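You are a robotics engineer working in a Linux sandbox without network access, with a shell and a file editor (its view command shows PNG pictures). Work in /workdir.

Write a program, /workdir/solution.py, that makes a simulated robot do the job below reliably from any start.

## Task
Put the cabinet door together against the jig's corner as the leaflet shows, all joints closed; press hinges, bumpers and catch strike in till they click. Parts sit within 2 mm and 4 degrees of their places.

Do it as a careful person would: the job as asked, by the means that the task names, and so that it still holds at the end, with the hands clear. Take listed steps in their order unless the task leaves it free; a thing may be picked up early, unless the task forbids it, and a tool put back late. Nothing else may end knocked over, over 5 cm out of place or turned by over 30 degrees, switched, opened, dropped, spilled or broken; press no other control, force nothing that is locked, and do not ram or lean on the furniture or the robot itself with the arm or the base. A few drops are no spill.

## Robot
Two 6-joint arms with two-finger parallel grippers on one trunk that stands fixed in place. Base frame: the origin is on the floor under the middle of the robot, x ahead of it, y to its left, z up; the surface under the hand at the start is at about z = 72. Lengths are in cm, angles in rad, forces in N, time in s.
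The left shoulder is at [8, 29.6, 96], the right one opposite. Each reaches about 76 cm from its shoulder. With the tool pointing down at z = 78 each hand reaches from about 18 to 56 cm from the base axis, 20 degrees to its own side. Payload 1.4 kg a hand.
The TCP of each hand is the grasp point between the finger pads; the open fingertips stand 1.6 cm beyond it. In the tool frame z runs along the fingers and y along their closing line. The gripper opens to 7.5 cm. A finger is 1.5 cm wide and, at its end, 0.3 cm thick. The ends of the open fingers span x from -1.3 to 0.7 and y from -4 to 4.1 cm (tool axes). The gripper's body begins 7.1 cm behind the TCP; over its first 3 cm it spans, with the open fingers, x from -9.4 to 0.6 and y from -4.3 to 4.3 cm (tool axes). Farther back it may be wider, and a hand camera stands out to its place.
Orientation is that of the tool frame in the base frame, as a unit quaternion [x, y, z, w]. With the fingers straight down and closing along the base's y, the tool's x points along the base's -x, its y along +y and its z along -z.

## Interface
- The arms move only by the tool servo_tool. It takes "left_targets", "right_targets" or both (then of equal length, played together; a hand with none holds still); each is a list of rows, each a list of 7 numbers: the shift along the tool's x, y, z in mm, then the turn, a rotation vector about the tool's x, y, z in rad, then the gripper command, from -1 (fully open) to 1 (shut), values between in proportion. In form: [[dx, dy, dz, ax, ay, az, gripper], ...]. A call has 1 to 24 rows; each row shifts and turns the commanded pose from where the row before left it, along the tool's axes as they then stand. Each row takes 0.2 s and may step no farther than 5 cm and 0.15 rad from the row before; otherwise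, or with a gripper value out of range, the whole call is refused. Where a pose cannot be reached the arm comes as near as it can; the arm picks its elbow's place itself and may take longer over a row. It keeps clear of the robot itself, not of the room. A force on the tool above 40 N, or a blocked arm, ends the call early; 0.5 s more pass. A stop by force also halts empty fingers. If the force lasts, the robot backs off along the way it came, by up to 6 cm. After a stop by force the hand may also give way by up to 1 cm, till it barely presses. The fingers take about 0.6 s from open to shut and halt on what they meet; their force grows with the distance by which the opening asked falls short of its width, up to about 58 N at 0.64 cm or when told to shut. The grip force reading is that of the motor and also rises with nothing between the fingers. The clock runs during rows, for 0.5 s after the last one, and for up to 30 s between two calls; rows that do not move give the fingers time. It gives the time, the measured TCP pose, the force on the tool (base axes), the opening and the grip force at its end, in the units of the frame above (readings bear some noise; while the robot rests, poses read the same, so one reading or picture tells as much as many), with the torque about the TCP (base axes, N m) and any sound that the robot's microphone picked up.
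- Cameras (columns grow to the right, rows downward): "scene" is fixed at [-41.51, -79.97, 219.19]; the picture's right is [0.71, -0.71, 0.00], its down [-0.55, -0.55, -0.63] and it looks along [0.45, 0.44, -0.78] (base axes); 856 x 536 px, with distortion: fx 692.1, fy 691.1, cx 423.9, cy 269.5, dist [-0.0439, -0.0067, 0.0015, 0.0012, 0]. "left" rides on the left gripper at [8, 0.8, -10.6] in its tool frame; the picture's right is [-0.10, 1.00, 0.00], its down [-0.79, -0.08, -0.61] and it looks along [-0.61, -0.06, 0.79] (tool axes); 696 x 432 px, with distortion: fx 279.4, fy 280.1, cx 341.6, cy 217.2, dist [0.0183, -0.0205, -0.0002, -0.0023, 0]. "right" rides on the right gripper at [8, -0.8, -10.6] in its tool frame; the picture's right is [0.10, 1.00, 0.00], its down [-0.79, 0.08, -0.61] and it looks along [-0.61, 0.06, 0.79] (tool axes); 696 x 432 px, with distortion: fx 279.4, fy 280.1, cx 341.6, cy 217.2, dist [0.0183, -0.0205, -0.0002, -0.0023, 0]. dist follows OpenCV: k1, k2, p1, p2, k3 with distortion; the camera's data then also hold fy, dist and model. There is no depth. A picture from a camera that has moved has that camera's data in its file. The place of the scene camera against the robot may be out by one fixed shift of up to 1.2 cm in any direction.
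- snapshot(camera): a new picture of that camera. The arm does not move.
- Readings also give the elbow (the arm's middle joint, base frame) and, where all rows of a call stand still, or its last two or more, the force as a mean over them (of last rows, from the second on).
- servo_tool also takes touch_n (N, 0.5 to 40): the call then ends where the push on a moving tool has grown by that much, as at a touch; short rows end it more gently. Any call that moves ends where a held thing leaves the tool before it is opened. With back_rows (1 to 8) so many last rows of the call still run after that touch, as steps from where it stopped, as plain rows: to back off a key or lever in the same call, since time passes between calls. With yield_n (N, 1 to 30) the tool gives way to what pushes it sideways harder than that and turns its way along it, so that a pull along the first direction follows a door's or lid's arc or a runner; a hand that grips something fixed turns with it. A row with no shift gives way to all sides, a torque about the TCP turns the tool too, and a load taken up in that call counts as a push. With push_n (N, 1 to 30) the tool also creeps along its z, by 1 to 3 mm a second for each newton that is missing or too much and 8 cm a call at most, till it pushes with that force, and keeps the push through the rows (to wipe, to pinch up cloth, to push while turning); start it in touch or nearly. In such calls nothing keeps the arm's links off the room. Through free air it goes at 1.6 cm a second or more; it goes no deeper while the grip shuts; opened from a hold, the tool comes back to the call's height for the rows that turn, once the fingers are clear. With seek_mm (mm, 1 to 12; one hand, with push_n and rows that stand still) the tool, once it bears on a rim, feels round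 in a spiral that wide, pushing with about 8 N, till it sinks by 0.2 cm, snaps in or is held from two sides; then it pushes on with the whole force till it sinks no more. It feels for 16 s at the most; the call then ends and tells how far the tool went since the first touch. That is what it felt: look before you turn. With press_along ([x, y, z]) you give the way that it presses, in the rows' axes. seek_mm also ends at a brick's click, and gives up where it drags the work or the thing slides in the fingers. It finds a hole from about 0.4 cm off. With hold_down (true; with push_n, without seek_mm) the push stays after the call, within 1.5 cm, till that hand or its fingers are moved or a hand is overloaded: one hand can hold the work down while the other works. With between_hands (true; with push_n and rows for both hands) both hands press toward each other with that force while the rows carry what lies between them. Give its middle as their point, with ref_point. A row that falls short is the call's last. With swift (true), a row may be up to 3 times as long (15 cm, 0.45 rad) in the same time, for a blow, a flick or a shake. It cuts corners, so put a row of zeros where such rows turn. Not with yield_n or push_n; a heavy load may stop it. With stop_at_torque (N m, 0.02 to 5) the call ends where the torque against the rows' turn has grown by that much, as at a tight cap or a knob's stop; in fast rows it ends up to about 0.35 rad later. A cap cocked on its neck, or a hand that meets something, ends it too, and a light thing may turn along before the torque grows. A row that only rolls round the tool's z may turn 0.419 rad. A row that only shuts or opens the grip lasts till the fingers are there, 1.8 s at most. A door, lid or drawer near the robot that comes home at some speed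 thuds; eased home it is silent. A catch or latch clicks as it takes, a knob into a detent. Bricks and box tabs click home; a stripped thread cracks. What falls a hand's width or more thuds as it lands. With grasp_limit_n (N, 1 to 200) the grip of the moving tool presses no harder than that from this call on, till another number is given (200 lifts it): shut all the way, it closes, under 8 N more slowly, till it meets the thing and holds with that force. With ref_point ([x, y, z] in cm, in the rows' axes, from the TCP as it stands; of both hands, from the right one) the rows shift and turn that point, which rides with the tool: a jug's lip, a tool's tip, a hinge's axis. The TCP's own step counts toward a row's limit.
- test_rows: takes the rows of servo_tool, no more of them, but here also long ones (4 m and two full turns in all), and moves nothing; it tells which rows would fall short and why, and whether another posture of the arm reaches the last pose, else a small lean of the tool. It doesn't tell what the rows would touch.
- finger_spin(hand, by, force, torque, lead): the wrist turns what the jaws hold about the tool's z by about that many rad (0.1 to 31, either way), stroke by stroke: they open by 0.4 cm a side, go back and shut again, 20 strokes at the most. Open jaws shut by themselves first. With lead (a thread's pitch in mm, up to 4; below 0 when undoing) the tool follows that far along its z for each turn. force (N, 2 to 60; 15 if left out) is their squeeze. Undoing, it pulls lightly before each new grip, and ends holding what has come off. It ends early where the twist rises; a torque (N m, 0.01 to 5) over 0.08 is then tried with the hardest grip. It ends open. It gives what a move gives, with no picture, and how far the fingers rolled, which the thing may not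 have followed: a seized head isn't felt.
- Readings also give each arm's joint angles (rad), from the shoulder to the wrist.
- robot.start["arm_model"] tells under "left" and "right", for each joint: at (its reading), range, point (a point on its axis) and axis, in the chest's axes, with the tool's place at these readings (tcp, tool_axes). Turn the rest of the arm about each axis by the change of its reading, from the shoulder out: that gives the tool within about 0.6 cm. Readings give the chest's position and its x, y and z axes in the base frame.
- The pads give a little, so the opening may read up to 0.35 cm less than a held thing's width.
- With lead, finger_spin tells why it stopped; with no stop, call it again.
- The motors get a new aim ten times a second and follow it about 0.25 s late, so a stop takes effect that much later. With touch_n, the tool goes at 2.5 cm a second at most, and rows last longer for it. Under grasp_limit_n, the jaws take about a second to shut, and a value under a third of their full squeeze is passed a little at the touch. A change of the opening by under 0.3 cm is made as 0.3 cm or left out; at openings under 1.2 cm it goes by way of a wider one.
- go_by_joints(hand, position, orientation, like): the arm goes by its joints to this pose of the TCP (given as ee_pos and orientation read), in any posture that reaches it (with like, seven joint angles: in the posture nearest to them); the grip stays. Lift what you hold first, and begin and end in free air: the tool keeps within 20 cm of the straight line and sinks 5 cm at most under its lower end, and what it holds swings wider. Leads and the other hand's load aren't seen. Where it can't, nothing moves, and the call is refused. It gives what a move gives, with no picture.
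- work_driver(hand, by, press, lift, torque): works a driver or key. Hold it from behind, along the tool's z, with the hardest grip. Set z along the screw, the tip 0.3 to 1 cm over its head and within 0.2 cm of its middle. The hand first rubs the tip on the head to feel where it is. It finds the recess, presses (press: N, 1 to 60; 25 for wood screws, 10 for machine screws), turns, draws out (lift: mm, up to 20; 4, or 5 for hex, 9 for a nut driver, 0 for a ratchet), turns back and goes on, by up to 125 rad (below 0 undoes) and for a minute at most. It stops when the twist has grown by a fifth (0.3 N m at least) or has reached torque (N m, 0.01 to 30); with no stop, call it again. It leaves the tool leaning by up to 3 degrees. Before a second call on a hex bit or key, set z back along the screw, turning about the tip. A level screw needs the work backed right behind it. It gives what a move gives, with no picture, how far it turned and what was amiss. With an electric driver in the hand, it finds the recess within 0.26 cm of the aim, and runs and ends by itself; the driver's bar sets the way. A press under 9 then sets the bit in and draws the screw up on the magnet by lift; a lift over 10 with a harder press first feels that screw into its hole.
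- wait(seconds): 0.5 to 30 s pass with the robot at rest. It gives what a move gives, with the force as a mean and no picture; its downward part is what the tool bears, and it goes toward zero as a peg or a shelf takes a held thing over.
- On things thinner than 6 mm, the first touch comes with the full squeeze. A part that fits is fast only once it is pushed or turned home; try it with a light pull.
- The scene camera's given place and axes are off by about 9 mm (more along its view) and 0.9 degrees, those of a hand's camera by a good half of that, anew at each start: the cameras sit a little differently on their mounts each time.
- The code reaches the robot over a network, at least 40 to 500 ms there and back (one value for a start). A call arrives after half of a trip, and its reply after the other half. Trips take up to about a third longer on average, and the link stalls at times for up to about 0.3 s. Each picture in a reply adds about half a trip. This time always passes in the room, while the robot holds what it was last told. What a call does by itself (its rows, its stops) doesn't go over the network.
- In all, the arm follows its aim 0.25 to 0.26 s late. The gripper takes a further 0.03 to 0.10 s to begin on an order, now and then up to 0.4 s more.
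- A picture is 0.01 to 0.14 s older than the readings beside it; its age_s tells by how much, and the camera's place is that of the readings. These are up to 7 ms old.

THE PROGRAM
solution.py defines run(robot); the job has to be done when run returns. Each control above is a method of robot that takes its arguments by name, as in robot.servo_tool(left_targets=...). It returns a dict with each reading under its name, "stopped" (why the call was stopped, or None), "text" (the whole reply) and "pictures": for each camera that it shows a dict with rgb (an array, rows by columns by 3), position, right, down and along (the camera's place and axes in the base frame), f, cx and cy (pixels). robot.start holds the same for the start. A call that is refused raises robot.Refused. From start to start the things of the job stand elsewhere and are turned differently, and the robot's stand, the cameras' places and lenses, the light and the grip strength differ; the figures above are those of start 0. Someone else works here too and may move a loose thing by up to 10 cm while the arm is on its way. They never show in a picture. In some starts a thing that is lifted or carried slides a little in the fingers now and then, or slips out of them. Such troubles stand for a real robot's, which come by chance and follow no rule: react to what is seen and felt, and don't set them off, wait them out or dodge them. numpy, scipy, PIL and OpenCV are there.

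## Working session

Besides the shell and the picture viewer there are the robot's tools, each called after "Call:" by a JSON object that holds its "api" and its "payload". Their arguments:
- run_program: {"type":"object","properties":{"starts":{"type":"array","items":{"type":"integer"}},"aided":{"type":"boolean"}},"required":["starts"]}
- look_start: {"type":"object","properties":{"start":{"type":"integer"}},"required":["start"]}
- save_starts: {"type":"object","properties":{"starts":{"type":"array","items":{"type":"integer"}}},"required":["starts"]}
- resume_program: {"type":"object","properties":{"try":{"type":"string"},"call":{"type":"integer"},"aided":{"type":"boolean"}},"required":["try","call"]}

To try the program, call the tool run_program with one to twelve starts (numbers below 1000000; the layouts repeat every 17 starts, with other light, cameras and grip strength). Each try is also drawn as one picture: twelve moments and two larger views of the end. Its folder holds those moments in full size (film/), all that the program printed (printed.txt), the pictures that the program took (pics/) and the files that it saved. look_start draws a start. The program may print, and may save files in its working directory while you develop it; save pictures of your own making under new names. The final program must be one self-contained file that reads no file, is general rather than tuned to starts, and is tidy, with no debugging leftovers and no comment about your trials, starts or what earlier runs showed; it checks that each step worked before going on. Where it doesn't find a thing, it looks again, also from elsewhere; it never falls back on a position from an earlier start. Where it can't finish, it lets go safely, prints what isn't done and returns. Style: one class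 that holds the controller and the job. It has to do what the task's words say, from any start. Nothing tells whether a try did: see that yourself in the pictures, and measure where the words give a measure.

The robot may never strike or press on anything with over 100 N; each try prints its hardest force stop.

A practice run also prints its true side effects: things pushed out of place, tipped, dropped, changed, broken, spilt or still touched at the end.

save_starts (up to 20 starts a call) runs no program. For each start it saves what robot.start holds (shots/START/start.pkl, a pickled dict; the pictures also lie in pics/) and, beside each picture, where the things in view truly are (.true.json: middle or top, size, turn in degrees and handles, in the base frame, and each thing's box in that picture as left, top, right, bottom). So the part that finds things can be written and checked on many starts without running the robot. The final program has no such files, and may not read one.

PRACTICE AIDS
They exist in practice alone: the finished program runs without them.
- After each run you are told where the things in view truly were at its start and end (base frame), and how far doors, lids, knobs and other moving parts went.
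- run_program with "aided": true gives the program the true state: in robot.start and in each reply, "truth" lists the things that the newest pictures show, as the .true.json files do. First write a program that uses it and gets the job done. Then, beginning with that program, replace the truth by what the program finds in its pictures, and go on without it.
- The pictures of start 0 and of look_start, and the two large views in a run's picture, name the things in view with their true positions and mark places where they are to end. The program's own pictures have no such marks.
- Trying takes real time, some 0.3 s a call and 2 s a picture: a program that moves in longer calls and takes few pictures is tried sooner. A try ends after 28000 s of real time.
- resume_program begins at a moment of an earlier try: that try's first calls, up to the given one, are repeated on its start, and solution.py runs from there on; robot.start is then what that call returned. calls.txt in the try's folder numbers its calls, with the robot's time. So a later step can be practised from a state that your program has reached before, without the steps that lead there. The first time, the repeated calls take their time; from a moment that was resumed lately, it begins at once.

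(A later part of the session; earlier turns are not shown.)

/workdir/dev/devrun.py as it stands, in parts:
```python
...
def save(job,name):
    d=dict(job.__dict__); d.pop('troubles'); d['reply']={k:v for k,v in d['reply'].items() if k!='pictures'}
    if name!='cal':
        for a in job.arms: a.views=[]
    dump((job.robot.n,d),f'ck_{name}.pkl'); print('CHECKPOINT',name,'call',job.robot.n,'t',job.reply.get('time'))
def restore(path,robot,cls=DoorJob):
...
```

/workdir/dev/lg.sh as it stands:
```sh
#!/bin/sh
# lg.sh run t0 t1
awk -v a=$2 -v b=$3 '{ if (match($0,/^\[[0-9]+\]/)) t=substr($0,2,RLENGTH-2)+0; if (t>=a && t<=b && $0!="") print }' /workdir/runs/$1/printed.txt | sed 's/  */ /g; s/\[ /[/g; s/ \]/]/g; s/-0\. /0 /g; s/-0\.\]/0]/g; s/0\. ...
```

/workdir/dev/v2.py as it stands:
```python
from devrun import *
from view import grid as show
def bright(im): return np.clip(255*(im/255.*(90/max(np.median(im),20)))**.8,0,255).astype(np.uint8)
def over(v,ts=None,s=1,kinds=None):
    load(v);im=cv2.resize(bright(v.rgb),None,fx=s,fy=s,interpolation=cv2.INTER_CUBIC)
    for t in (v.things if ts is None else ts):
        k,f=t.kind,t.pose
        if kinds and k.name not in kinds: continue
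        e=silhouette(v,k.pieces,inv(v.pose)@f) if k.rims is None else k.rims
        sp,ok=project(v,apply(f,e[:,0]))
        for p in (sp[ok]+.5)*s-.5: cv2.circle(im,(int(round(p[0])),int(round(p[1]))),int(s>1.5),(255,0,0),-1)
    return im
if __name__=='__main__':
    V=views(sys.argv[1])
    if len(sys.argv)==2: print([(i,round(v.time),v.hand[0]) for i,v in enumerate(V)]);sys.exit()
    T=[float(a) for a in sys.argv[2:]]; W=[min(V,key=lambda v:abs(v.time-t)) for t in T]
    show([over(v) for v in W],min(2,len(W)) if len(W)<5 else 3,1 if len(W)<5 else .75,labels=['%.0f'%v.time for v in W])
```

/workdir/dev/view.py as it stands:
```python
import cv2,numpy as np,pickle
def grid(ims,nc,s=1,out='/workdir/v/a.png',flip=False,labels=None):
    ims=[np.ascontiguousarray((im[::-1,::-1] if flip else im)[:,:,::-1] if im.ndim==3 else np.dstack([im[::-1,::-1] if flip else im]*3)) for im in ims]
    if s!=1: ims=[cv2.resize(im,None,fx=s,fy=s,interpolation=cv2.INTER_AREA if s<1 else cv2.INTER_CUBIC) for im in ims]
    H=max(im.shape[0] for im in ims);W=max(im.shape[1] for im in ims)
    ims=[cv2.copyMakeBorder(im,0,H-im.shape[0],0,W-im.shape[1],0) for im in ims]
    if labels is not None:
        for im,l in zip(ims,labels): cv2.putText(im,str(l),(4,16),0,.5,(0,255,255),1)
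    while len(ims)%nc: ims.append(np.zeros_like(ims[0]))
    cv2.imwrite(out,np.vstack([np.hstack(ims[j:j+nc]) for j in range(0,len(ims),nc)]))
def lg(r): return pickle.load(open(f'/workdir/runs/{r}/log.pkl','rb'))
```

```bash
cd /workdir; for s in 51 55 56 57 63 67; do echo "== $s"; dev/lg.sh 040_start$s 0 9999 130 | grep -E " press | jab|snap|fingertips|CHECKPOINT h" | cut -c1-90; done | sed 's/TEXT heard//; s/CHECKPOINT/CK/' | head -150
```

```text
== 51
[936] fingertips 0 [0.07 -0.25 -0.97] 4.4
[970] fingertips 0 [0 -0.26 -0.97] 4.3
[1007] fingertips 0 [0.18 -0.18 -0.97] 4.2
[1312] press 6 [0.03 -0.04 0] [2.8, -1.0, 8.4]
[1314] press 11 [0.04 -0.05 -0.03] [1.2, 0.0, 13.6]
[1315] press 17 [0.01 -0.11 -0.07] [-1.3, 0.6, 16.7]
[1317] press 22 [-0.03 -0.05 -0.12] [2.2, -0.9, 22.4]
[1323] fingertips 0 [0.17 0 -0.98] 1.6
[1335] press 6 [-0.01 -0.01 0.09] [0.9, 0.3, 7.5]
[1337] press 11 [-0.01 -0.04 -0.03] [2.3, -0.3, 14.4]
 [1338.3] : snap
[1338] press 17 [0.08 0.04 -0.09] [1.5, -0.4, 18.3]
CK h1 call 708 t 1344.9
[1500] press 6 [0 -0.01 0.09] [-2.4, 2.1, 7.5]
[1501] press 11 [0.02 -0.08 0.04] [-1.1, 0.2, 11.4]
[1502] press 17 [-0.01 -0.09 0.02] [-1.8, 1.0, 16.2]
 [1504.0] : snap
[1504] press 22 [0.02 -0.05 -0.04] [-2.1, 0.9, 21.8]
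CK h2 call 795 t 1511.5
[1583] fingertips 1 [0.07 0.25 -0.97] 6.7
[1599] press 6 [0.04 0.02 0.1] [1.0, 0.2, 7.1]
[1601] press 11 [0.13 -0.03 0.05] [-0.7, -1.5, 13.7]
 [1602.2] : snap
[1602] press 17 [0.1 0.15 0.] [0.5, -0.6, 18.3]
CK h3 call 846 t 1607.5
[2287] fingertips 0 [0.07 0.25 -0.97] 4.7
[2307] press 6 [-0.13 -0.01 0.14] [-1.4, 0.6, 8.1]
[2308] press 11 [-0.18 -0.03 0.08] [0.0, 1.0, 15.1]
[2310] press 17 [-0.21 0 0.06] [-1.3, -0.3, 20.5]
[2311] press 22 [-0.4 0.1 -0.01] [0.7, 0.8, 24.9]
[2313] jab [-0.19 -0.06 0.18] [-1.3, 0.0, 6.2]
[2316] fingertips 0 [0.07 0.25 -0.97] 3.8
[2330] press 6 [-0.31 0.01 0.08] [0.3, -1.5, 10.3]
[2332] press 11 [-0.3 0.01 0.06] [-0.8, -0.7, 13.7]
[2333] press 17 [-0.32 0.02 0.02] [0.9, 0.5, 18.9]
[2335] press 22 [-0.48 0.02 -0.04] [-0.4, 1.6, 24.7]
[2337] jab [-0.35 -0.06 0.1] [2.1, 0.6, 6.2]
== 55
[1444] press 6 [0.09 0 0.19] [0.5, 0.2, 7.0]
[1446] press 11 [0.13 0.06 0.16] [0.0, 0.3, 12.5]
[1447] press 16 [0.05 0.1 0.14] [-1.2, -1.2, 17.7]
 [1449.4] : snap | stopped in row 4 (right hand): the arm was blocked; the comma
[1450] press 21 [-0.02 0.01 0.05] [-3.6, -4.3, -1.4]
CK h1 call 746 t 1456.9
[1619] press 6 [0.02 -0.02 0.06] [-6.5, -2.9, 5.6]
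[1621] press 11 [-0.01 0 0.08] [2.8, 1.9, 11.5]
[1622] press 17 [-0.06 0.12 -0.04] [-5.9, -3.7, 16.0]
 [1623.8] : snap
[1624] press 22 [0.05 -0.05 0] [-0.7, 1.3, 23.3]
CK h2 call 833 t 1631.0
[1685] fingertips 1 [0.18 -0.18 -0.97] 4.5
[1699] press 6 [-0.01 0.02 0.05] [-0.7, -0.7, 7.3]
[1701] press 11 [-0.02 0.04 -0.02] [-0.2, 1.4, 12.9]
[1702] press 17 [-0.02 0 -0.05] [0.1, 0.2, 17.7]
 [1704.0] : snap
[1704] press 22 [0.07 0.02 -0.08] [0.0, -0.1, 23.1]
CK h3 call 877 t 1709.7
[1870] fingertips 0 [-0.07 -0.25 -0.97] 4.1
[1886] press 6 [-0.02 0.07 0.22] [-0.7, -1.0, 10.1]
[1887] press 11 [-0.01 0.09 0.17] [-1.3, 1.1, 16.0]
[1889] press 17 [-0.03 0.03 0.17] [-1.9, 1.2, 20.3]
[1890] press 22 [-0.13 0.25 0.03] [-0.9, -0.6, 26.7]
 [1891.3] : snap | stopped in row 2 (left hand): the force on the tool passed it
[1892] jab [-0.09 0.14 0.22] [-0.4, -0.3, 0.1]
CK h4 call 979 t 1896.9
[2086] fingertips 1 [-0.07 0.25 -0.97] 4.1
[2103] press 6 [-0.2 -0.17 0.17] [0.6, 0.1, 9.4]
 [2105.0] : snap
[2105] press 11 [-0.15 -0.12 0.11] [-0.5, -0.2, 14.9]
CK h5 call 1095 t 2110.1
== 56
[1079] press 6 [-0.02 -0.02 -0.16] [0.1, 0.7, 5.9]
[1081] press 11 [-0.04 0 -0.12] [0.8, -0.1, 10.2]
[1082] press 17 [0 -0.05 -0.09] [-0.7, 0.9, 15.3]
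 [1083.6] : snap
[1084] press 22 [-0.08 0.03 -0.08] [-0.5, -0.3, 22.9]
CK h1 call 625 t 1090.6
[1286] press 6 [-0.06 0.01 -0.07] [2.6, -0.7, 7.9]
[1288] press 11 [-0.05 0.04 -0.03] [-2.0, 1.1, 11.4]
[1289] press 17 [-0.1 0.02 -0.03] [-2.0, 1.1, 17.2]
[1290] press 22 [-0.14 0.01 0.01] [-0.8, 2.3, 23.0]
[1296] fingertips 0 [0.17 0 -0.98] 1.7
[1309] press 6 [-0.02 0.05 0.2] [1.3, -1.9, 8.1]
[1310] press 11 [-0.11 -0.04 0.17] [-1.3, 1.1, 13.4]
[1312] press 17 [-0.06 0.07 0.21] [1.1, -0.4, 19.0]
 [1313.1] : snap
[1313] press 22 [-0.08 0.05 0.2] [0.1, 0.5, 24.8]
CK h2 call 751 t 1319.6
[1455] fingertips 1 [0.07 0.25 -0.97] 6.8
[1476] press 6 [-0.12 -0.04 0.16] [0.0, -0.5, 7.9]
 [1477.9] : snap
[1478] press 11 [0.02 -0.08 0.03] [0.4, 1.7, 13.7]
CK h3 call 843 t 1482.6
[1893] fingertips 0 [0.07 0.25 -0.97] 4.3
[1908] press 6 [-0.07 -0.07 0.07] [0.3, -0.8, 7.1]
 [1909.1] : snap
[1909] press 11 [-0.04 -0.03 0.02] [-0.4, 0.1, 12.3]
CK h4 call 1091 t 1913.8
[2064] fingertips 1 [0 0.26 -0.97] 5.2
 [2076.9] : snap
[2077] press 6 [0.05 0.12 0.14] [-1.5, -3.1, 6.9]
CK h5 call 1194 t 2081.4
== 57
[843] fingertips 1 [0.07 0.25 -0.97] 4.0
[1514] press 6 [0.01 -0.02 0.06] [1.5, 1.6, 8.1]
[1515] press 11 [-0.07 0.14 -0.01] [-3.2, -2.9, 11.3]
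[1517] press 17 [0.07 0 -0.09] [1.6, 0.6, 17.7]
[1519] press 22 [-0.05 0.08 -0.16] [-2.3, -2.1, 22.3]
[1525] fingertips 1 [0.26 0 -0.97] 4.1
[1543] press 6 [0.07 0.09 0.04] [-0.4, -1.4, 5.7]
[1545] press 11 [0.05 0.21 -0.05] [0.9, 1.6, 12.7]
[1547] press 17 [0.05 0.14 -0.16] [1.7, 1.3, 17.2]
[1548] press 22 [-0.01 0.06 -0.34] [0.9, 1.1, 21.0]
 [1550.1] : snap | stopped in row 4 (right hand): the arm was blocked (hand on s
[1551] jab [0.04 0.24 0.02] [-1.6, -1.3, 2.7]
CK h1 call 685 t 1557.9
[1730] press 6 [0.05 -0.02 0.09] [1.0, -0.4, 8.2]
[1731] press 11 [0 0.03 0.05] [-0.2, 0.2, 13.0]
[1733] press 17 [0.12 -0.08 -0.08] [0.9, 0.1, 17.3]
 [1734.9] : snap
[1735] press 22 [0.02 0.07 -0.12] [0.6, -0.2, 22.1]
CK h2 call 770 t 1743.0
[1810] fingertips 0 [0.07 -0.25 -0.97] 5.9
[1828] press 6 [0.05 -0.09 0.17] [1.1, -0.5, 9.2]
[1830] press 11 [0.09 -0.07 0.15] [0.0, 0.4, 14.9]
[1832] press 17 [0.08 -0.11 0.14] [0.2, -1.0, 19.8]
[1834] press 22 [0.07 0.12 -0.01] [0.1, -0.5, 25.0]
 [1834.8] : snap | stopped in row 3 (left hand): the force on the tool passed it
[1836] jab [-0.01 0 0.13] [1.3, -1.8, -1.0]
CK h3 call 818 t 1841.3
== 63
[1479] press 6 [0.07 -0.04 -0.08] [2.7, -0.6, 8.2]
[1481] press 11 [0.05 -0.05 -0.16] [1.9, -1.5, 11.1]
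[1482] press 17 [0.05 -0.12 -0.27] [3.0, -1.3, 15.8]
 [1483.6] : snap
[1484] press 22 [-0.09 -0.18 -0.41] [0.0, -0.2, 20.0]
CK h1 call 832 t 1490.6
== 67
[1441] press 6 [0.02 -0.02 0.04] [1.5, 0.2, 8.0]
[1443] press 11 [0.04 -0.07 0.02] [2.6, 0.2, 12.0]
[1445] press 17 [0.04 -0.05 -0.05] [1.7, -0.2, 18.5]
 [1446.4] : snap
[1446] press 22 [-0.14 0.04 -0.14] [1.5, -1.1, 22.8]
CK h1 call 679 t 1454.9
[1681] press 6 [0.02 -0.04 0.14] [1.6, -0.4, 7.7]
[1683] press 11 [0 -0.1 0.07] [1.5, -0.5, 12.0]
 [1684.8] : snap
[1685] press 17 [0.03 -0.12 -0.06] [-2.9, 1.4, 17.7]
CK h2 call 791 t 1692.6
```

```bash
cd /workdir; dev/lg.sh 040_start54 521 895 170 | head -120
```

```text
[522] plan plank r 5.2 = 1.1+2.9+1.2+0.0 GOAL [-9. -15.3 0.9] 1.0 z [0.49 -0.01 -0.87] [0 0.5 -0.87] cam -0.5 -0.5 w 4.4 1.9 
[522] plan plank r 5.1 = 1.1+2.9+1.2+0.0 GOAL [-9. -15.3 0.9] 1.0 z [0.49 0.02 -0.87] [0 0.5 -0.87] cam -0.5 -0.5 w 4.4 1.1 
[522] plan plank r 5.9 = 1.1+3.4+1.4+0.0 GOAL [-9. -15.3 0.9] 1.0 z [0.41 -0.01 -0.91] [0 0.5 -0.87] cam -0.4 -0.5 w 4.4 1.9 
[522] plan plank r 5.9 = 1.1+3.4+1.4+0.0 GOAL [-9. -15.3 0.9] 1.0 z [0.41 -0.01 -0.91] [0 0.5 -0.87] cam -0.4 -0.5 w 4.4 1.9 
[538] fit plank 0.94 0.94 [0.17 0.11 0 0 0 0] [-9.28 -36.16 0.64]
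[549] closed 4.32 [-0.11 -0.07 -0.15 0 0 0.]
[553] fit plank 0.93 0.93 [0.12 -0.04 0.26 0 0.01 0] [-9.41 -36.31 4.45]
[553] in hand True 4.32 [0.03 -0.66 1.01]
[560] fit plank 0.9 0.9 [-0.02 0.01 -0.01 0 0 0.] [-9.04 -15.49 3.72]
[560] in hand True 4.32 [0.01 -0.65 1.02]
[573] put 0.13 [0.07 0.1 0.13 0 0 0]
[580] anchor 0.60 [0.3 0.1 -0.06 -1.37 1.59 1.09]
[580] fit plank 0.81 0.81 [-0.3 1.03 0 0 0 -0.03] [-9.14 -14.06 0.92]
[580] push plank [0 1. 0.] right cost 3.2 tool [0.25 0.26 -0.93] [-0.97 0 -0.26] aside 0 travel 0.06
[599] pushed [0.34 1.34 0.45 0.04 -0.02 0.01]
[605] anchor 0.85 [0.25 0.15 0.05 -0.36 0.29 -0.07]
[605] fit plank 0.41 0.41 [-0.17 0.04 0 0 0 0.02] [-9.31 -13.96 0.92]
[616] anchor 0.93 [0.13 0.08 0.1 -0.07 0.54 -0.22]
[616] anchor 0.83 [0.32 0.12 -0.03 -0.29 0.64 -0.2]
[616] fit plank 0.61 0.61 [-0.09 -0.04 0 0 0 0.07] [-9.23 -14.04 0.92]
[616] push plank [1. 0 0.] right cost 3.4 tool [0.35 0.35 -0.87] [-0.71 0.71 0] aside 0 travel 1.98
[633] anchor 0.93 [0.19 -0.02 -0.04 -0.28 0.86 0.05]
[636] short 0.52 [-0.22 0.35 0.34]
[637] short 0.50 [-0.54 0.31 0.3]
[639] short 0.42 [-0.8 0.27 0.37]
[641] short 0.41 [-1.06 0.28 0.42]
[644] short 0.39 [-1.31 0.31 0.43]
[646] short 0.41 [-1.59 0.27 0.41]
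[649] short 0.35 [-1.8 0.29 0.48]
[654] anchor 0.86 [0.18 0.08 0.05 -0.18 0.61 0.16]
[654] fit plank 0.48 0.48 [0.04 -0.01 0 0 0 -0.08] [-7.55 -14.05 0.92]
[654] SEATED plank [-0.3 -0.05 0 0 0 -2.44]
[664] anchor 0.92 [0.12 0.08 0.03 0.04 0.65 -0.13]
[664] anchor 0.83 [0.46 0.21 -0.12 0 0.29 -0.01]
[664] fit plank 0.71 0.71 [-0.14 -0.04 0 0 0 0.03] [-7.7 -14.09 0.92]
[664] SEATED plank [-0.45 -0.09 0 0 0 -0.63]
CHECKPOINT b3 call 320 t 667.0
 cpu 118 rss 238
[667] plan plank r 4.1 = 1.1+1.8+1.2+0.0 GOAL [-13. -15.3 0.9] 1.0 z [0.25 0 -0.97] [0 0.26 -0.97] cam -0.2 -0.3 w 4.4 1.9 
[667] plan plank r 4.0 = 1.1+1.8+1.2+0.0 GOAL [-13. -15.3 0.9] 1.0 z [0.24 0.01 -0.97] [0 0.26 -0.97] cam -0.2 -0.3 w 4.4 1.9 
[667] plan plank r 4.1 = 1.1+1.8+1.2+0.0 GOAL [-13. -15.3 0.9] 1.0 z [0.25 0 -0.97] [0 0.26 -0.97] cam -0.2 -0.3 w 4.4 1.9 
[676] fit plank 0.95 0.95 [0.28 0.09 0 0 0 0.] [-17.46 -50.68 0.89]
[690] closed 4.32 [0.11 0.01 0 0 0 0]
[694] fit plank 0.93 0.93 [-0.08 -0.02 0.1 0 0 0.] [-17.52 -50.66 4.87]
[694] in hand True 4.32 [-0.02 -0.29 1.24]
[701] fit plank 0.9 0.9 [-0.02 0.36 0.05 0.02 0 0] [-12.94 -14.88 3.87]
[701] in hand True 4.32 [0 -0.62 1.2]
[715] put 0.25 [0.24 0.21 0.25 0.01 -0.01 0]
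[722] anchor 0.78 [0.34 0.24 0.23 -0.35 0.74 -0.14]
[722] fit plank 0.94 0.94 [-0.34 0 0 0 0 0.01] [-13.07 -14.98 0.92]
[722] push plank [0 1. 0.] right cost 3.1 tool [-0.07 0.25 -0.97] [-0.97 -0.26 0] aside 0 travel 0.98
[740] pushed [0.23 0.36 0.32 0.01 -0.01 0.]
[746] anchor 0.63 [0.26 -0.05 0.19 -0.26 0.03 -0.01]
[746] fit plank 0.93 0.93 [0.07 0.22 0 0 0 -0.01] [-13. -13.78 0.92]
[746] push plank [1. 0 0.] right cost 2.9 tool [0.26 0.25 -0.93] [0 -0.97 -0.26] aside 0 travel 1.42
[770] anchor 0.76 [0.15 0.08 0.09 -0.44 0.71 -0.22]
[773] short 0.48 [-0.23 0.03 0.2]
[774] short 0.39 [-0.46 0.02 0.11]
[776] short 0.35 [-0.68 0.01 0.1]
[778] short 0.36 [-0.93 0.02 0.07]
[780] short 0.35 [-1.16 0 0.03]
[782] short 0.30 [-1.35 0 -0.02]
[784] short 0.29 [-1.54 0 -0.05]
[787] short 0.27 [-1.71 0 -0.13]
[792] anchor 0.78 [0.2 0.13 0.17 -0.48 0.51 -0.15]
[792] fit plank 0.71 0.71 [-0.29 0.01 0 0 0 -0.03] [-12.15 -13.77 0.92]
[792] SEATED plank [-0.57 0.23 0 0 0 -1.95]
[816] anchor 0.92 [0.02 0.07 0.14 -0.24 0.51 -0.1]
[816] anchor 0.93 [0 0.03 -0.04 0.09 0.3 -0.35]
[816] fit plank 0.88 0.88 [0.03 -0.12 0 0 0 0.] [-12.12 -13.9 0.92]
[816] SEATED plank [-0.54 0.1 0 0 0 -1.91]
[816] push plank [0 1. 0.] left cost 3.7 tool [0.5 0 -0.87] [0 1. 0] aside 0 travel -0.10
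[836] pushed [-0.04 -0.04 -0.03 0 0 0]
[842] anchor 0.90 [0.04 0.02 0.11 0.23 0.04 -0.16]
[842] fit plank 0.89 0.89 [-0.14 -0.05 0 0 0 0.01] [-12.26 -13.94 0.92]
[842] push plank [1. 0 0.] left cost 2.7 tool [0.25 0.07 -0.97] [-0.26 0.97 0] aside 0 travel 0.68
[861] anchor 0.72 [0.09 0 0 -0.17 0.14 -0.2]
[864] short 0.59 [-0.38 -0.01 0.19]
[866] short 0.57 [-0.74 -0.01 0.22]
[868] short 0.53 [-1.09 -0.01 0.24]
[870] short 0.51 [-1.43 -0.01 0.27]
[873] short 0.48 [-1.73 0.03 0.27]
[875] short 0.47 [-2.04 0.03 0.28]
[881] anchor 0.76 [0.13 0.05 0.05 -0.11 0.07 -0.02]
[881] fit plank 0.65 0.65 [-0.18 0.02 0 0 0 -0.01] [-12.23 -13.93 0.92]
[881] SEATED plank [-0.65 0.07 0 0 0 -2.23]
[892] anchor 0.92 [0.03 -0.07 -0.06 -0.19 0.35 -0.13]
[892] anchor 0.89 [-0.02 -0.04 0.03 -0.11 0.28 -0.32]
[892] fit plank 0.81 0.81 [0.09 0.02 0 0 0 0] [-12.14 -13.91 0.92]
[892] SEATED plank [-0.56 0.09 0 0 0 -2.49]
[892] FAILED RuntimeError("the plank doesn't go home")
```

```bash
cd /workdir/dev; python3 v2.py 040_start54 512 560 580 616 654 664; dev=1; ../dev/lg.sh 040_start54 425 522 150 | tail -22
```

```text
[448] in hand True 4.94 [-0.42 0.01 1.01]
[455] fit rail 0.68 0.68 [-0.03 0 -0.4 0 0 0] [-13.05 -3.57 3.39]
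[455] in hand True 4.9 [-0.39 0.01 1.4]
[468] put 0.02 [0.14 -0.05 0.02 0 0 0]
[475] anchor 0.92 [0.05 -0.01 0.08 0.09 0.1 -0.02]
[475] fit rail 0.93 0.93 [-0.06 0.02 0 0 0 0.] [-12.64 -3.51 0.95]
[475] push rail [0 1. 0.] left cost 2.8 tool [0.25 0.26 -0.93] [-0.97 0 -0.26] aside 0 travel 1.01
[490] pushed [-0.08 0.16 0.13 0.01 0 0.01]
[496] anchor 0.90 [0.11 0.03 0.05 0.05 0.09 -0.06]
[496] fit rail 0.89 0.89 [-0.01 -0.01 0 0 0 0.] [-12.65 -2.51 0.95]
[496] push rail [1. 0 0.] left cost 3.1 tool [0.25 0.07 -0.97] [-0.26 0.97 0] aside 0 travel 1.15
[513] pushed [0.01 0.05 0.12 0.01 0 0]
[520] anchor 0.93 [0.1 -0.02 -0.04 0.17 0.02 0.44]
[520] fit rail 0.92 0.92 [0.04 0.09 0 0 0 -0.01] [-11.46 -2.42 0.95]
[520] SEATED rail [0.04 0.08 0 0 0 -0.4]
[520] SEATED rail [0.04 0.08 0 0 0 -0.4]
CHECKPOINT b2 call 246 t 521.9
 cpu 103 rss 238
[522] plan plank r 5.2 = 1.1+2.9+1.2+0.0 GOAL [-9. -15.3 0.9] 1.0 z [0.49 -0.01 -0.87] [0 0.5 -0.87] cam -0.5 -0.5 w 4.4 1.9 
[522] plan plank r 5.1 = 1.1+2.9+1.2+0.0 GOAL [-9. -15.3 0.9] 1.0 z [0.49 0.02 -0.87] [0 0.5 -0.87] cam -0.5 -0.5 w 4.4 1.1 
[522] plan plank r 5.9 = 1.1+3.4+1.4+0.0 GOAL [-9. -15.3 0.9] 1.0 z [0.41 -0.01 -0.91] [0 0.5 -0.87] cam -0.4 -0.5 w 4.4 1.9 
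[522] plan plank r 5.9 = 1.1+3.4+1.4+0.0 GOAL [-9. -15.3 0.9] 1.0 z [0.41 -0.01 -0.91] [0 0.5 -0.87] cam -0.4 -0.5 w 4.4 1.9 
```

View /workdir/v/a.png

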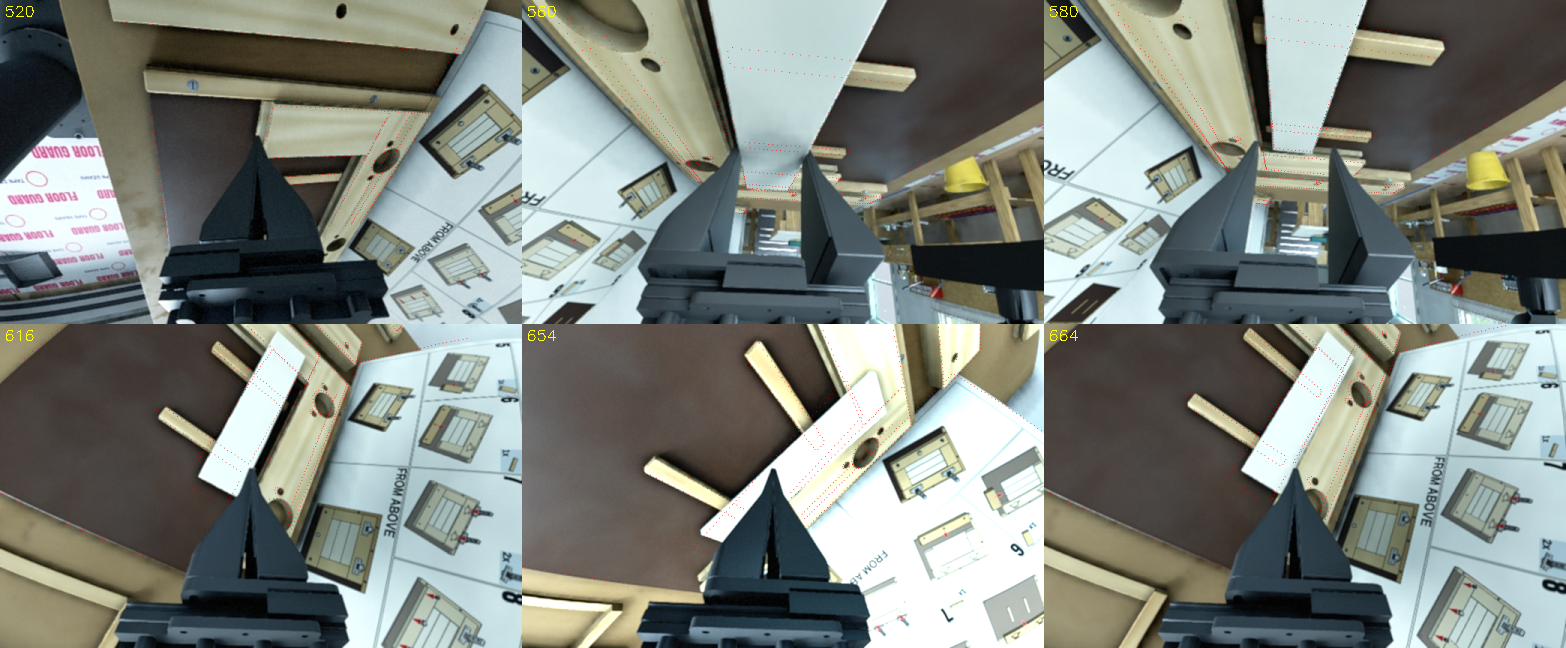

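```bash
cd /workdir/dev; ../dev/lg.sh 040_start65 200 420 190; python3 v2.py 040_start65 345 349 368 384 392 397
```

```text
[203] plan bumper l 33.3 = 1.5+0.5+1.3+30.0 stage [-6.5 22.8 0.1] 0.0 z [0.07 0.11 -0.99] [-0.07 0.11 -0.99] cam 0.1 0.1 w 1.4 1.9 
[222] fit bumper 0.91 0.78 [0.02 -0.08 0 0 0 0.01] [-2.81 -18.68 0.65]
[232] ground -0.002891530800428921
[234] fit bumper 0.56 0.7 [0.07 0.12 0 0 0 -0.02] [-2.73 -18.56 0.65]
[249] closed 1.3 [0.1 -0.06 0.04 0 0 0]
[252] fit bumper 0.83 0.77 [-0.09 -0.12 0.07 0.02 -0.01 0.] [-2.64 -18.83 4.63]
[252] in hand True 1.3 [1.32 0 0.36]
[261] fit bumper 0.51 0.64 [0 -0.03 0.01 0.01 0 0] [-6.44 22.72 3.09]
[261] in hand True 1.3 [1.31 0.01 0.4]
[266] put -0.07 [0 0.01 -0.07 0 0 0.]
[271] plan bumper l 32.5 = 1.3+0.1+1.2+29.9 stage [-1.5 22.8 0.1] 0.0 z [-0.02 0.13 -0.99] [-0.07 0.11 -0.99] cam 0.1 0.1 w 1.4 1.9 
[280] fit bumper 0.83 0.81 [0.05 0.11 0 0 0 -0.04] [-13.35 -14.12 0.88]
[291] ground -0.2673384086674553
[292] fit bumper 0.37 0.53 [0.12 -0.03 0 0 0 0.03] [-13.23 -14.15 0.61]
[306] closed 1.32 [-0.07 0.04 -0.04 0 0 0]
[310] fit bumper 0.36 0.68 [0 -0.17 0.08 0 0 0] [-13.41 -14.2 4.68]
[310] in hand True 1.3 [1.2 0.02 0.86]
[319] fit bumper 0.51 0.68 [-0.01 0 -0.02 0.02 0.01 0] [-1.52 22.86 3.23]
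[319] in hand True 1.3 [1.21 0.02 0.89]
[325] put -0.01 [0.07 0 -0.01 0 0 0.]
CHECKPOINT clear call 163 t 331.1
 cpu 87 rss 239
[331] plan hinge stile l 3.0 = 1.1+0.7+1.2+0.0 GOAL [-7.5 -14.6 1.6] 1.0 z [0 0 -1.] [0 0 -1.] cam -0.0 -0.0 w 5.5 1.9 
[338] fit hinge stile 0.58 0.58 [0 0.23 0 0 0 -0.01] [-14.43 17.4 0.35]
[345] closed 5.48 [-0.09 0.02 -0.09 0 0 0.]
[348] fit hinge stile 0.43 0.43 [-0.1 0.01 0.03 0 0 0] [-14.76 17.36 4.13]
[348] in hand True 5.48 [-0.01 0.15 1.06]
 [353.7] TEXT stopped in row 18 (left hand): the arm was blocked; the commanded pose is now the measured one
[354] STOPPED stopped in row 18 (left hand): the arm was blocked; the commanded pose is now the measured one
[356] OFF [3.81 22.43 9.08 0.42 -0.31 0.73] False
[364] OFF [1.23 0.19 0.88 0 -0.05 0.04] True
[368] fit hinge stile 0.38 0.38 [-0.05 -0.09 0.28 0.08 0 0] [-6.38 -14.49 5.46]
[368] in hand False 5.48 [-0.01 0.15 1.06]
[381] put 0.48 [0.52 -0.36 0.48 -0.01 -0.02 0]
[388] anchor 0.86 [0.04 -0.09 0.05 -0.08 0.11 -0.05]
[388] fit hinge stile 0.1 0.1 [-0.03 -0.1 0 0 0 -0.02] [-7.01 -15.08 1.57]
[398] anchor 0.78 [0.11 -0.06 0.17 0.27 -0.1 0.19]
[398] anchor 0.79 [-0.12 -0.09 0.07 -0.06 -0.56 -0.24]
[398] fit hinge stile 0.14 0.14 [0.02 0.22 0 0 0 -0.02] [-6.96 -14.76 1.57]
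[398] FAILED RuntimeError("the hinge stile isn't where it was")
[408] again hinge stile 0.11 [-7.07 -14.81 1.57]
[408] find hinge stile 0.3 [-8.41 -21.08 0.95] [0 0 1.]
[408] find hinge stile 0.15 [-8.76 -15.31 0.95] [0 0 1.]
[408] find hinge stile 0.14 [-7.64 -27.77 0.95] [0 0 1.]
[408] find hinge stile 0.14 [-8.97 -9.84 0.95] [0 0 1.]
```

View /workdir/v/a.png

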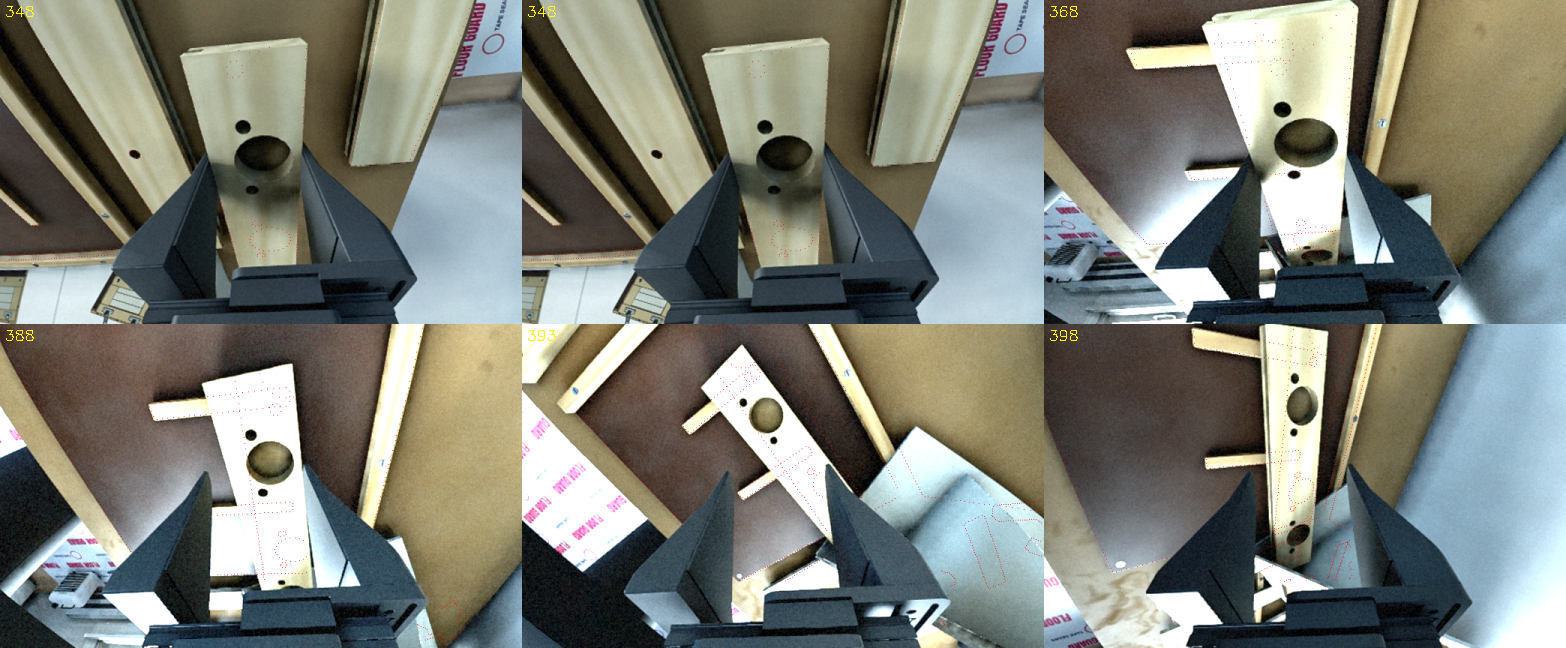

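```bash
cd /workdir/dev; ../dev/lg.sh 040_start63 1017 1535 190 | grep -v -E "anchor|press"| head -110
```

```text
[1017] plan hinge r 35.2 = 5.0+1.8+1.1+27.3 stage [-14. -55.4 1.3] -0.3 z [0.12 -0.35 -0.93] [0 -0.31 -0.95] cam 0.4 0.3 w 1.7 3.1 SKEW 20
[1046] fit hinge 1.05 0.77 [0.14 -0.04 0.2 -0.01 -0.02 0.01] [10.76 -56.32 1.63]
[1062] closed 1.73 [0.01 0 0.01 0 0 0]
[1066] fit hinge 0.97 0.56 [0.17 -0.16 0.22 0.04 0.02 0.01] [12.16 -56.05 4.82]
[1066] in hand True 1.73 [1.67 -0.06 4.4]
[1071] fit hinge 1.16 0.83 [-0.01 -0.06 0.2 -0.03 0 0.] [-14.36 -55.44 4.08]
[1071] in hand True 1.73 [1.62 -0.04 4.46]
[1076] put 0.43 [0.04 -0.16 0.53 -0.02 0 0.01]
[1089] again hinge 0.89 [-14.21 -55.7 1.69]
[1089] plan hinge r 18.6 = 1.9+1.8+2.8+12.2 stage [-11.5 -25.5 3.1] 1.0 z [0.03 -0.62 -0.78] [0 0.92 -0.38] cam 0.6 -0.9 w 1.7 1.9 
[1098] fit hinge 1.11 0.79 [0.03 0.05 0.12 0.04 0 -0.01] [-14.18 -55.65 1.81]
[1106] closed 1.73 [0.03 0 0.06 0 0 0.]
[1110] fit hinge 1.1 0.78 [-0.01 0.05 0.06 -0.01 0 0] [-14.26 -55.54 5.63]
[1110] in hand True 1.73 [1.63 -0.02 4.54]
[1120] fit hinge 0.37 0.33 [0.02 0.97 -0.25 0.25 0 0] [-11.66 -24.58 5.43]
[1120] in hand True 1.71 [1.34 -0.04 5.27]
[1127] put 0.51 [0.2 0.5 0.54 0.02 -0.01 0.]
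[1132] plan hinge l 4.8 = 1.8+1.5+1.5+0.0 GOAL [-2.2 -6. 1.9] 1.0 z [0 -0.13 -0.99] [0.13 0 -0.99] cam -0.1 -0.1 w 1.7 1.9 
[1149] fit hinge 0.03 0.11 [0.31 0.04 -0.01 -0.04 -0.01 0.02] [-11.06 -25.06 3.09]
[1164] again hinge 0.02 [-11.49 -25.39 2.97]
[1164] find hinge 0.63 [-11.73 -32.31 1.56] [-0.02 -0.99 -0.16]
[1178] close 0.8 [-11.75 -32.43 1.45] [-0.04 -0.98 -0.2]
[1178] find hinge 0.49 [-11.7 -33.26 1.21] [-0.02 -0.97 -0.26]
[1178] find hinge 0.38 [-11.92 -33.3 0.44] [0.03 0.01 1.]
[1178] find hinge 0.21 [-23.38 -28.61 1.4] [0.99 0 -0.13]
[1178] plan hinge r 33.3 = 2.8+2.2+1.2+27.2 stage [-14. -55.4 1.3] -0.3 z [-0.16 -0.05 -0.99] [0 0 -1.] cam 0.1 -0.0 w 1.7 1.9 
[1196] fit hinge 0.82 0.6 [-0.07 0.1 -0.06 -0.09 -0.03 0.] [-11.82 -32.34 1.39]
[1215] closed 0.0 [0.33 0.05 0.92 0 -0.02 0.]
[1216] FAILED RuntimeError('the fingers missed the hinge')
[1227] again hinge 0.67 [-12.04 -32.16 1.44]
[1227] plan hinge r 34.3 = 3.7+2.2+1.2+27.3 stage [-14. -55.4 1.3] -0.3 z [-0.25 0 -0.97] [0.07 -0.11 -0.99] cam -0.0 -0.1 w 1.7 1.9 
[1236] fit hinge 0.82 0.58 [-0.53 0.05 0 0 -0.01 0.08] [-12.58 -32.11 1.45]
[1243] closed 1.71 [0.01 0.06 -0.02 0 0 0.]
[1246] fit hinge 0.67 0.8 [0.06 -0.01 0.19 0.04 0.01 -0.01] [-12.26 -31.98 5.41]
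[1246] in hand True 1.71 [1.63 0.02 3.14]
[1256] fit hinge 0.81 0.78 [-0.01 -0.01 -0.1 0.04 0.02 0.] [-14.03 -55.36 4.16]
[1256] in hand True 1.69 [1.58 0.03 3.18]
[1262] put 0.51 [0.03 -0.04 0.53 -0.01 0 0.]
[1267] plan hinge r 19.3 = 2.5+1.8+2.8+12.2 stage [-11.5 -25.5 3.1] 1.0 z [0.31 -0.53 -0.79] [0 0.92 -0.38] cam 0.6 -0.9 w 1.7 1.1 
[1282] fit hinge 1.05 0.74 [0.09 -0.11 0.06 0.02 0.03 0] [-13.85 -55.54 1.32]
[1301] closed 1.73 [0.25 0.1 -0.01 0 0 0.01]
[1304] fit hinge 0.92 0.62 [0.05 0.06 0.61 -0.07 -0.04 0.01] [-13.66 -55.42 5.81]
[1304] in hand True 1.73 [1.37 -0.03 4.62]
 [1307.8] TEXT heard: thud | stopped in row 12 (right hand): the held thing left the tool; the commanded pose is now the measured one
[1308] STOPPED stopped in row 12 (right hand): the held thing left the tool; the commanded pose is now the measured one
[1309] FAILED RuntimeError('the hinge has slipped out')
[1310] STOPPED None
[1324] again hinge 0.03 [-13.17 -50.93 10.77]
[1324] find hinge 0.89 [-18.43 -43.13 1.88] [0.13 0.95 -0.28]
[1324] find hinge 0.86 [-18.54 -43.21 1.64] [0.13 0.96 -0.26]
[1324] find hinge 0.35 [-18.51 -41.96 2.01] [-0.91 0.23 -0.34]
[1324] find hinge 0.33 [-19.18 -43.11 1.8] [-0.26 0.92 -0.3]
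[1324] plan hinge r 23.7 = 3.2+2.3+6.1+12.2 stage [-11.5 -25.5 3.1] 1.0 z [-0.11 -0.51 -0.85] [0 0.97 -0.26] cam 0.5 -1.0 w 1.7 1.1 
[1338] fit hinge 1.11 0.79 [0.07 0.1 0.06 -0.02 -0.01 -0.01] [-18.36 -43.03 1.94]
[1350] FAILED RuntimeError("the fingers don't get round the hinge")
[1364] again hinge 1.07 [-18.45 -42.96 2.23]
[1364] plan hinge r 23.1 = 2.6+2.3+6.1+12.2 stage [-11.5 -25.5 3.1] 1.0 z [-0.12 -0.52 -0.85] [0 0.97 -0.26] cam 0.5 -1.0 w 1.7 1.1 
[1373] fit hinge 1.11 0.75 [0.06 0.05 -0.06 -0.01 0 0.02] [-18.39 -42.91 2.17]
[1389] closed 1.71 [0.29 0.19 0.35 0.01 -0.02 0]
[1392] fit hinge 1.07 0.77 [-0.04 -0.15 -0.25 0.03 0 0] [-18.8 -43.55 3.9]
[1392] in hand True 1.71 [2.16 -0.02 5.65]
[1402] fit hinge 0.42 0.55 [0.09 -0.94 -0.13 -0.18 -0.01 0] [-11.87 -26.78 4.87]
[1402] in hand True 1.69 [2.25 -0.06 5.46]
[1412] put 0.67 [-0.03 0.17 0.71 0.01 0.01 0.]
[1417] plan hinge l 4.8 = 1.8+1.5+1.5+0.0 GOAL [-2.2 -6. 1.9] 1.0 z [0 -0.13 -0.99] [0.13 0 -0.99] cam -0.1 -0.1 w 1.7 1.9 
[1434] fit hinge 0.83 0.82 [-0.04 -0.46 0.13 -0.01 0.01 -0.09] [-11.6 -25.78 3.23]
[1450] closed 1.73 [0.02 0.01 0.05 0 0 0.]
[1454] fit hinge 0.76 0.85 [-0.04 -0.13 0.07 -0.02 0 0] [-11.56 -26. 7.32]
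[1454] in hand True 1.73 [0.33 0.02 5.84]
[1460] fit hinge 0.8 0.88 [-0.08 0 0.02 0 0.01 0.] [-2.6 -6.01 4.53]
[1460] in hand True 1.73 [0.36 0.02 5.82]
[1468] fit hinge stile 0.95 0.95 [0.08 -0.03 -0.05 0 0 0] [-2.67 -14.03 0.9]
[1468] fit hinge 0.8 0.81 [0.07 0 0 0 0 0.] [-2.96 -6.31 3.04]
[1468] at [-0.84 -0.08 0.] way [0.97 0.26 0.] turn [-0.1 -0.54 -0.12]
[1474] touched 0 [-0.29 -0.21 0.02]
[1478] swept [0.04 0.13 -0.81]
 [1483.6] TEXT heard: snap
CHECKPOINT h1 call 832 t 1490.6
 cpu 227 rss 315
[1491] FAILED RuntimeError('no hand gets the hinge to its place')
[1511] again hinge 0.85 [10.17 -37.97 1.38]
[1511] FAILED RuntimeError('no hand gets the hinge to its place')
[1522] again hinge 0.75 [10.28 -37.97 1.25]
[1522] FAILED RuntimeError('no hand gets the hinge to its place')
[1533] again hinge 0.73 [10.3 -37.95 1.32]
[1533] FAILED RuntimeError('no hand gets the hinge to its place')
Not done: no hand gets the hinge to its place. Still to be fitted: hinge, bumper, bumper, catch strike.
CHECKPOINT x call 853 t 1537.0
 cpu 241 rss 315
 hinge stile [-2.75 -14. 0.95] z [0 0 1.] yaw 90
 catch stile [-20.25 -14. 0.95] z [0 0 1.] yaw 90
 rail [-11.5 -2.5 0.95] z [0 0 1.] yaw 90
 rail [-11.5 -25.5 0.95] z [0 0 1.] yaw -90
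 plank [-11.58 -14. 0.92] z [0 0 1.] yaw 90
 plank [-15.9 -14. 0.92] z [0 0 1.] yaw 90
 plank [-7.25 -14. 0.92] z [0 0 1.] yaw 90
 block [5.86 -44.39 0.15] z [0 0 1.] yaw 89
 hinge [8.9 -35.75 0.6] z [-0.52 0.81 -0.26] yaw 32
 bumper [-1.27 -33.19 0.03] z [1. -0.02 0.] yaw -91
 bumper [-1.29 -54.25 0.19] z [-0.27 0.96 0.] yaw 16
 catch strike [-8.69 20.76 0.3] z [0 0 1.] yaw -180
 hinge [-2.26 -6. 4.6] z [0 0 1.] yaw 90
Traceback (most recent call last):
 File "/workdir/dev/door.py", line 2115, in run
 self.fit_hardware()
 ~~~~~~~~~~~~~~~~~^^
 File "/workdir/dev/door.py", line 2063, in fit_hardware
 self.attempt(self.mount, thing, stile, np.array(seat))
 ~~~~~~~~~~~~^^^^^^^^^^^^^^^^^^^^^^^^^^^^^^^^^^^^^^^^^^
 File "/workdir/dev/door.py", line 1977, in attempt
```

```bash
cd /workdir/dev; python3 v2.py 040_start63 1110 1120 1149 1196 1338 1402 1505 1511 1522
```

```text
(no output)
```

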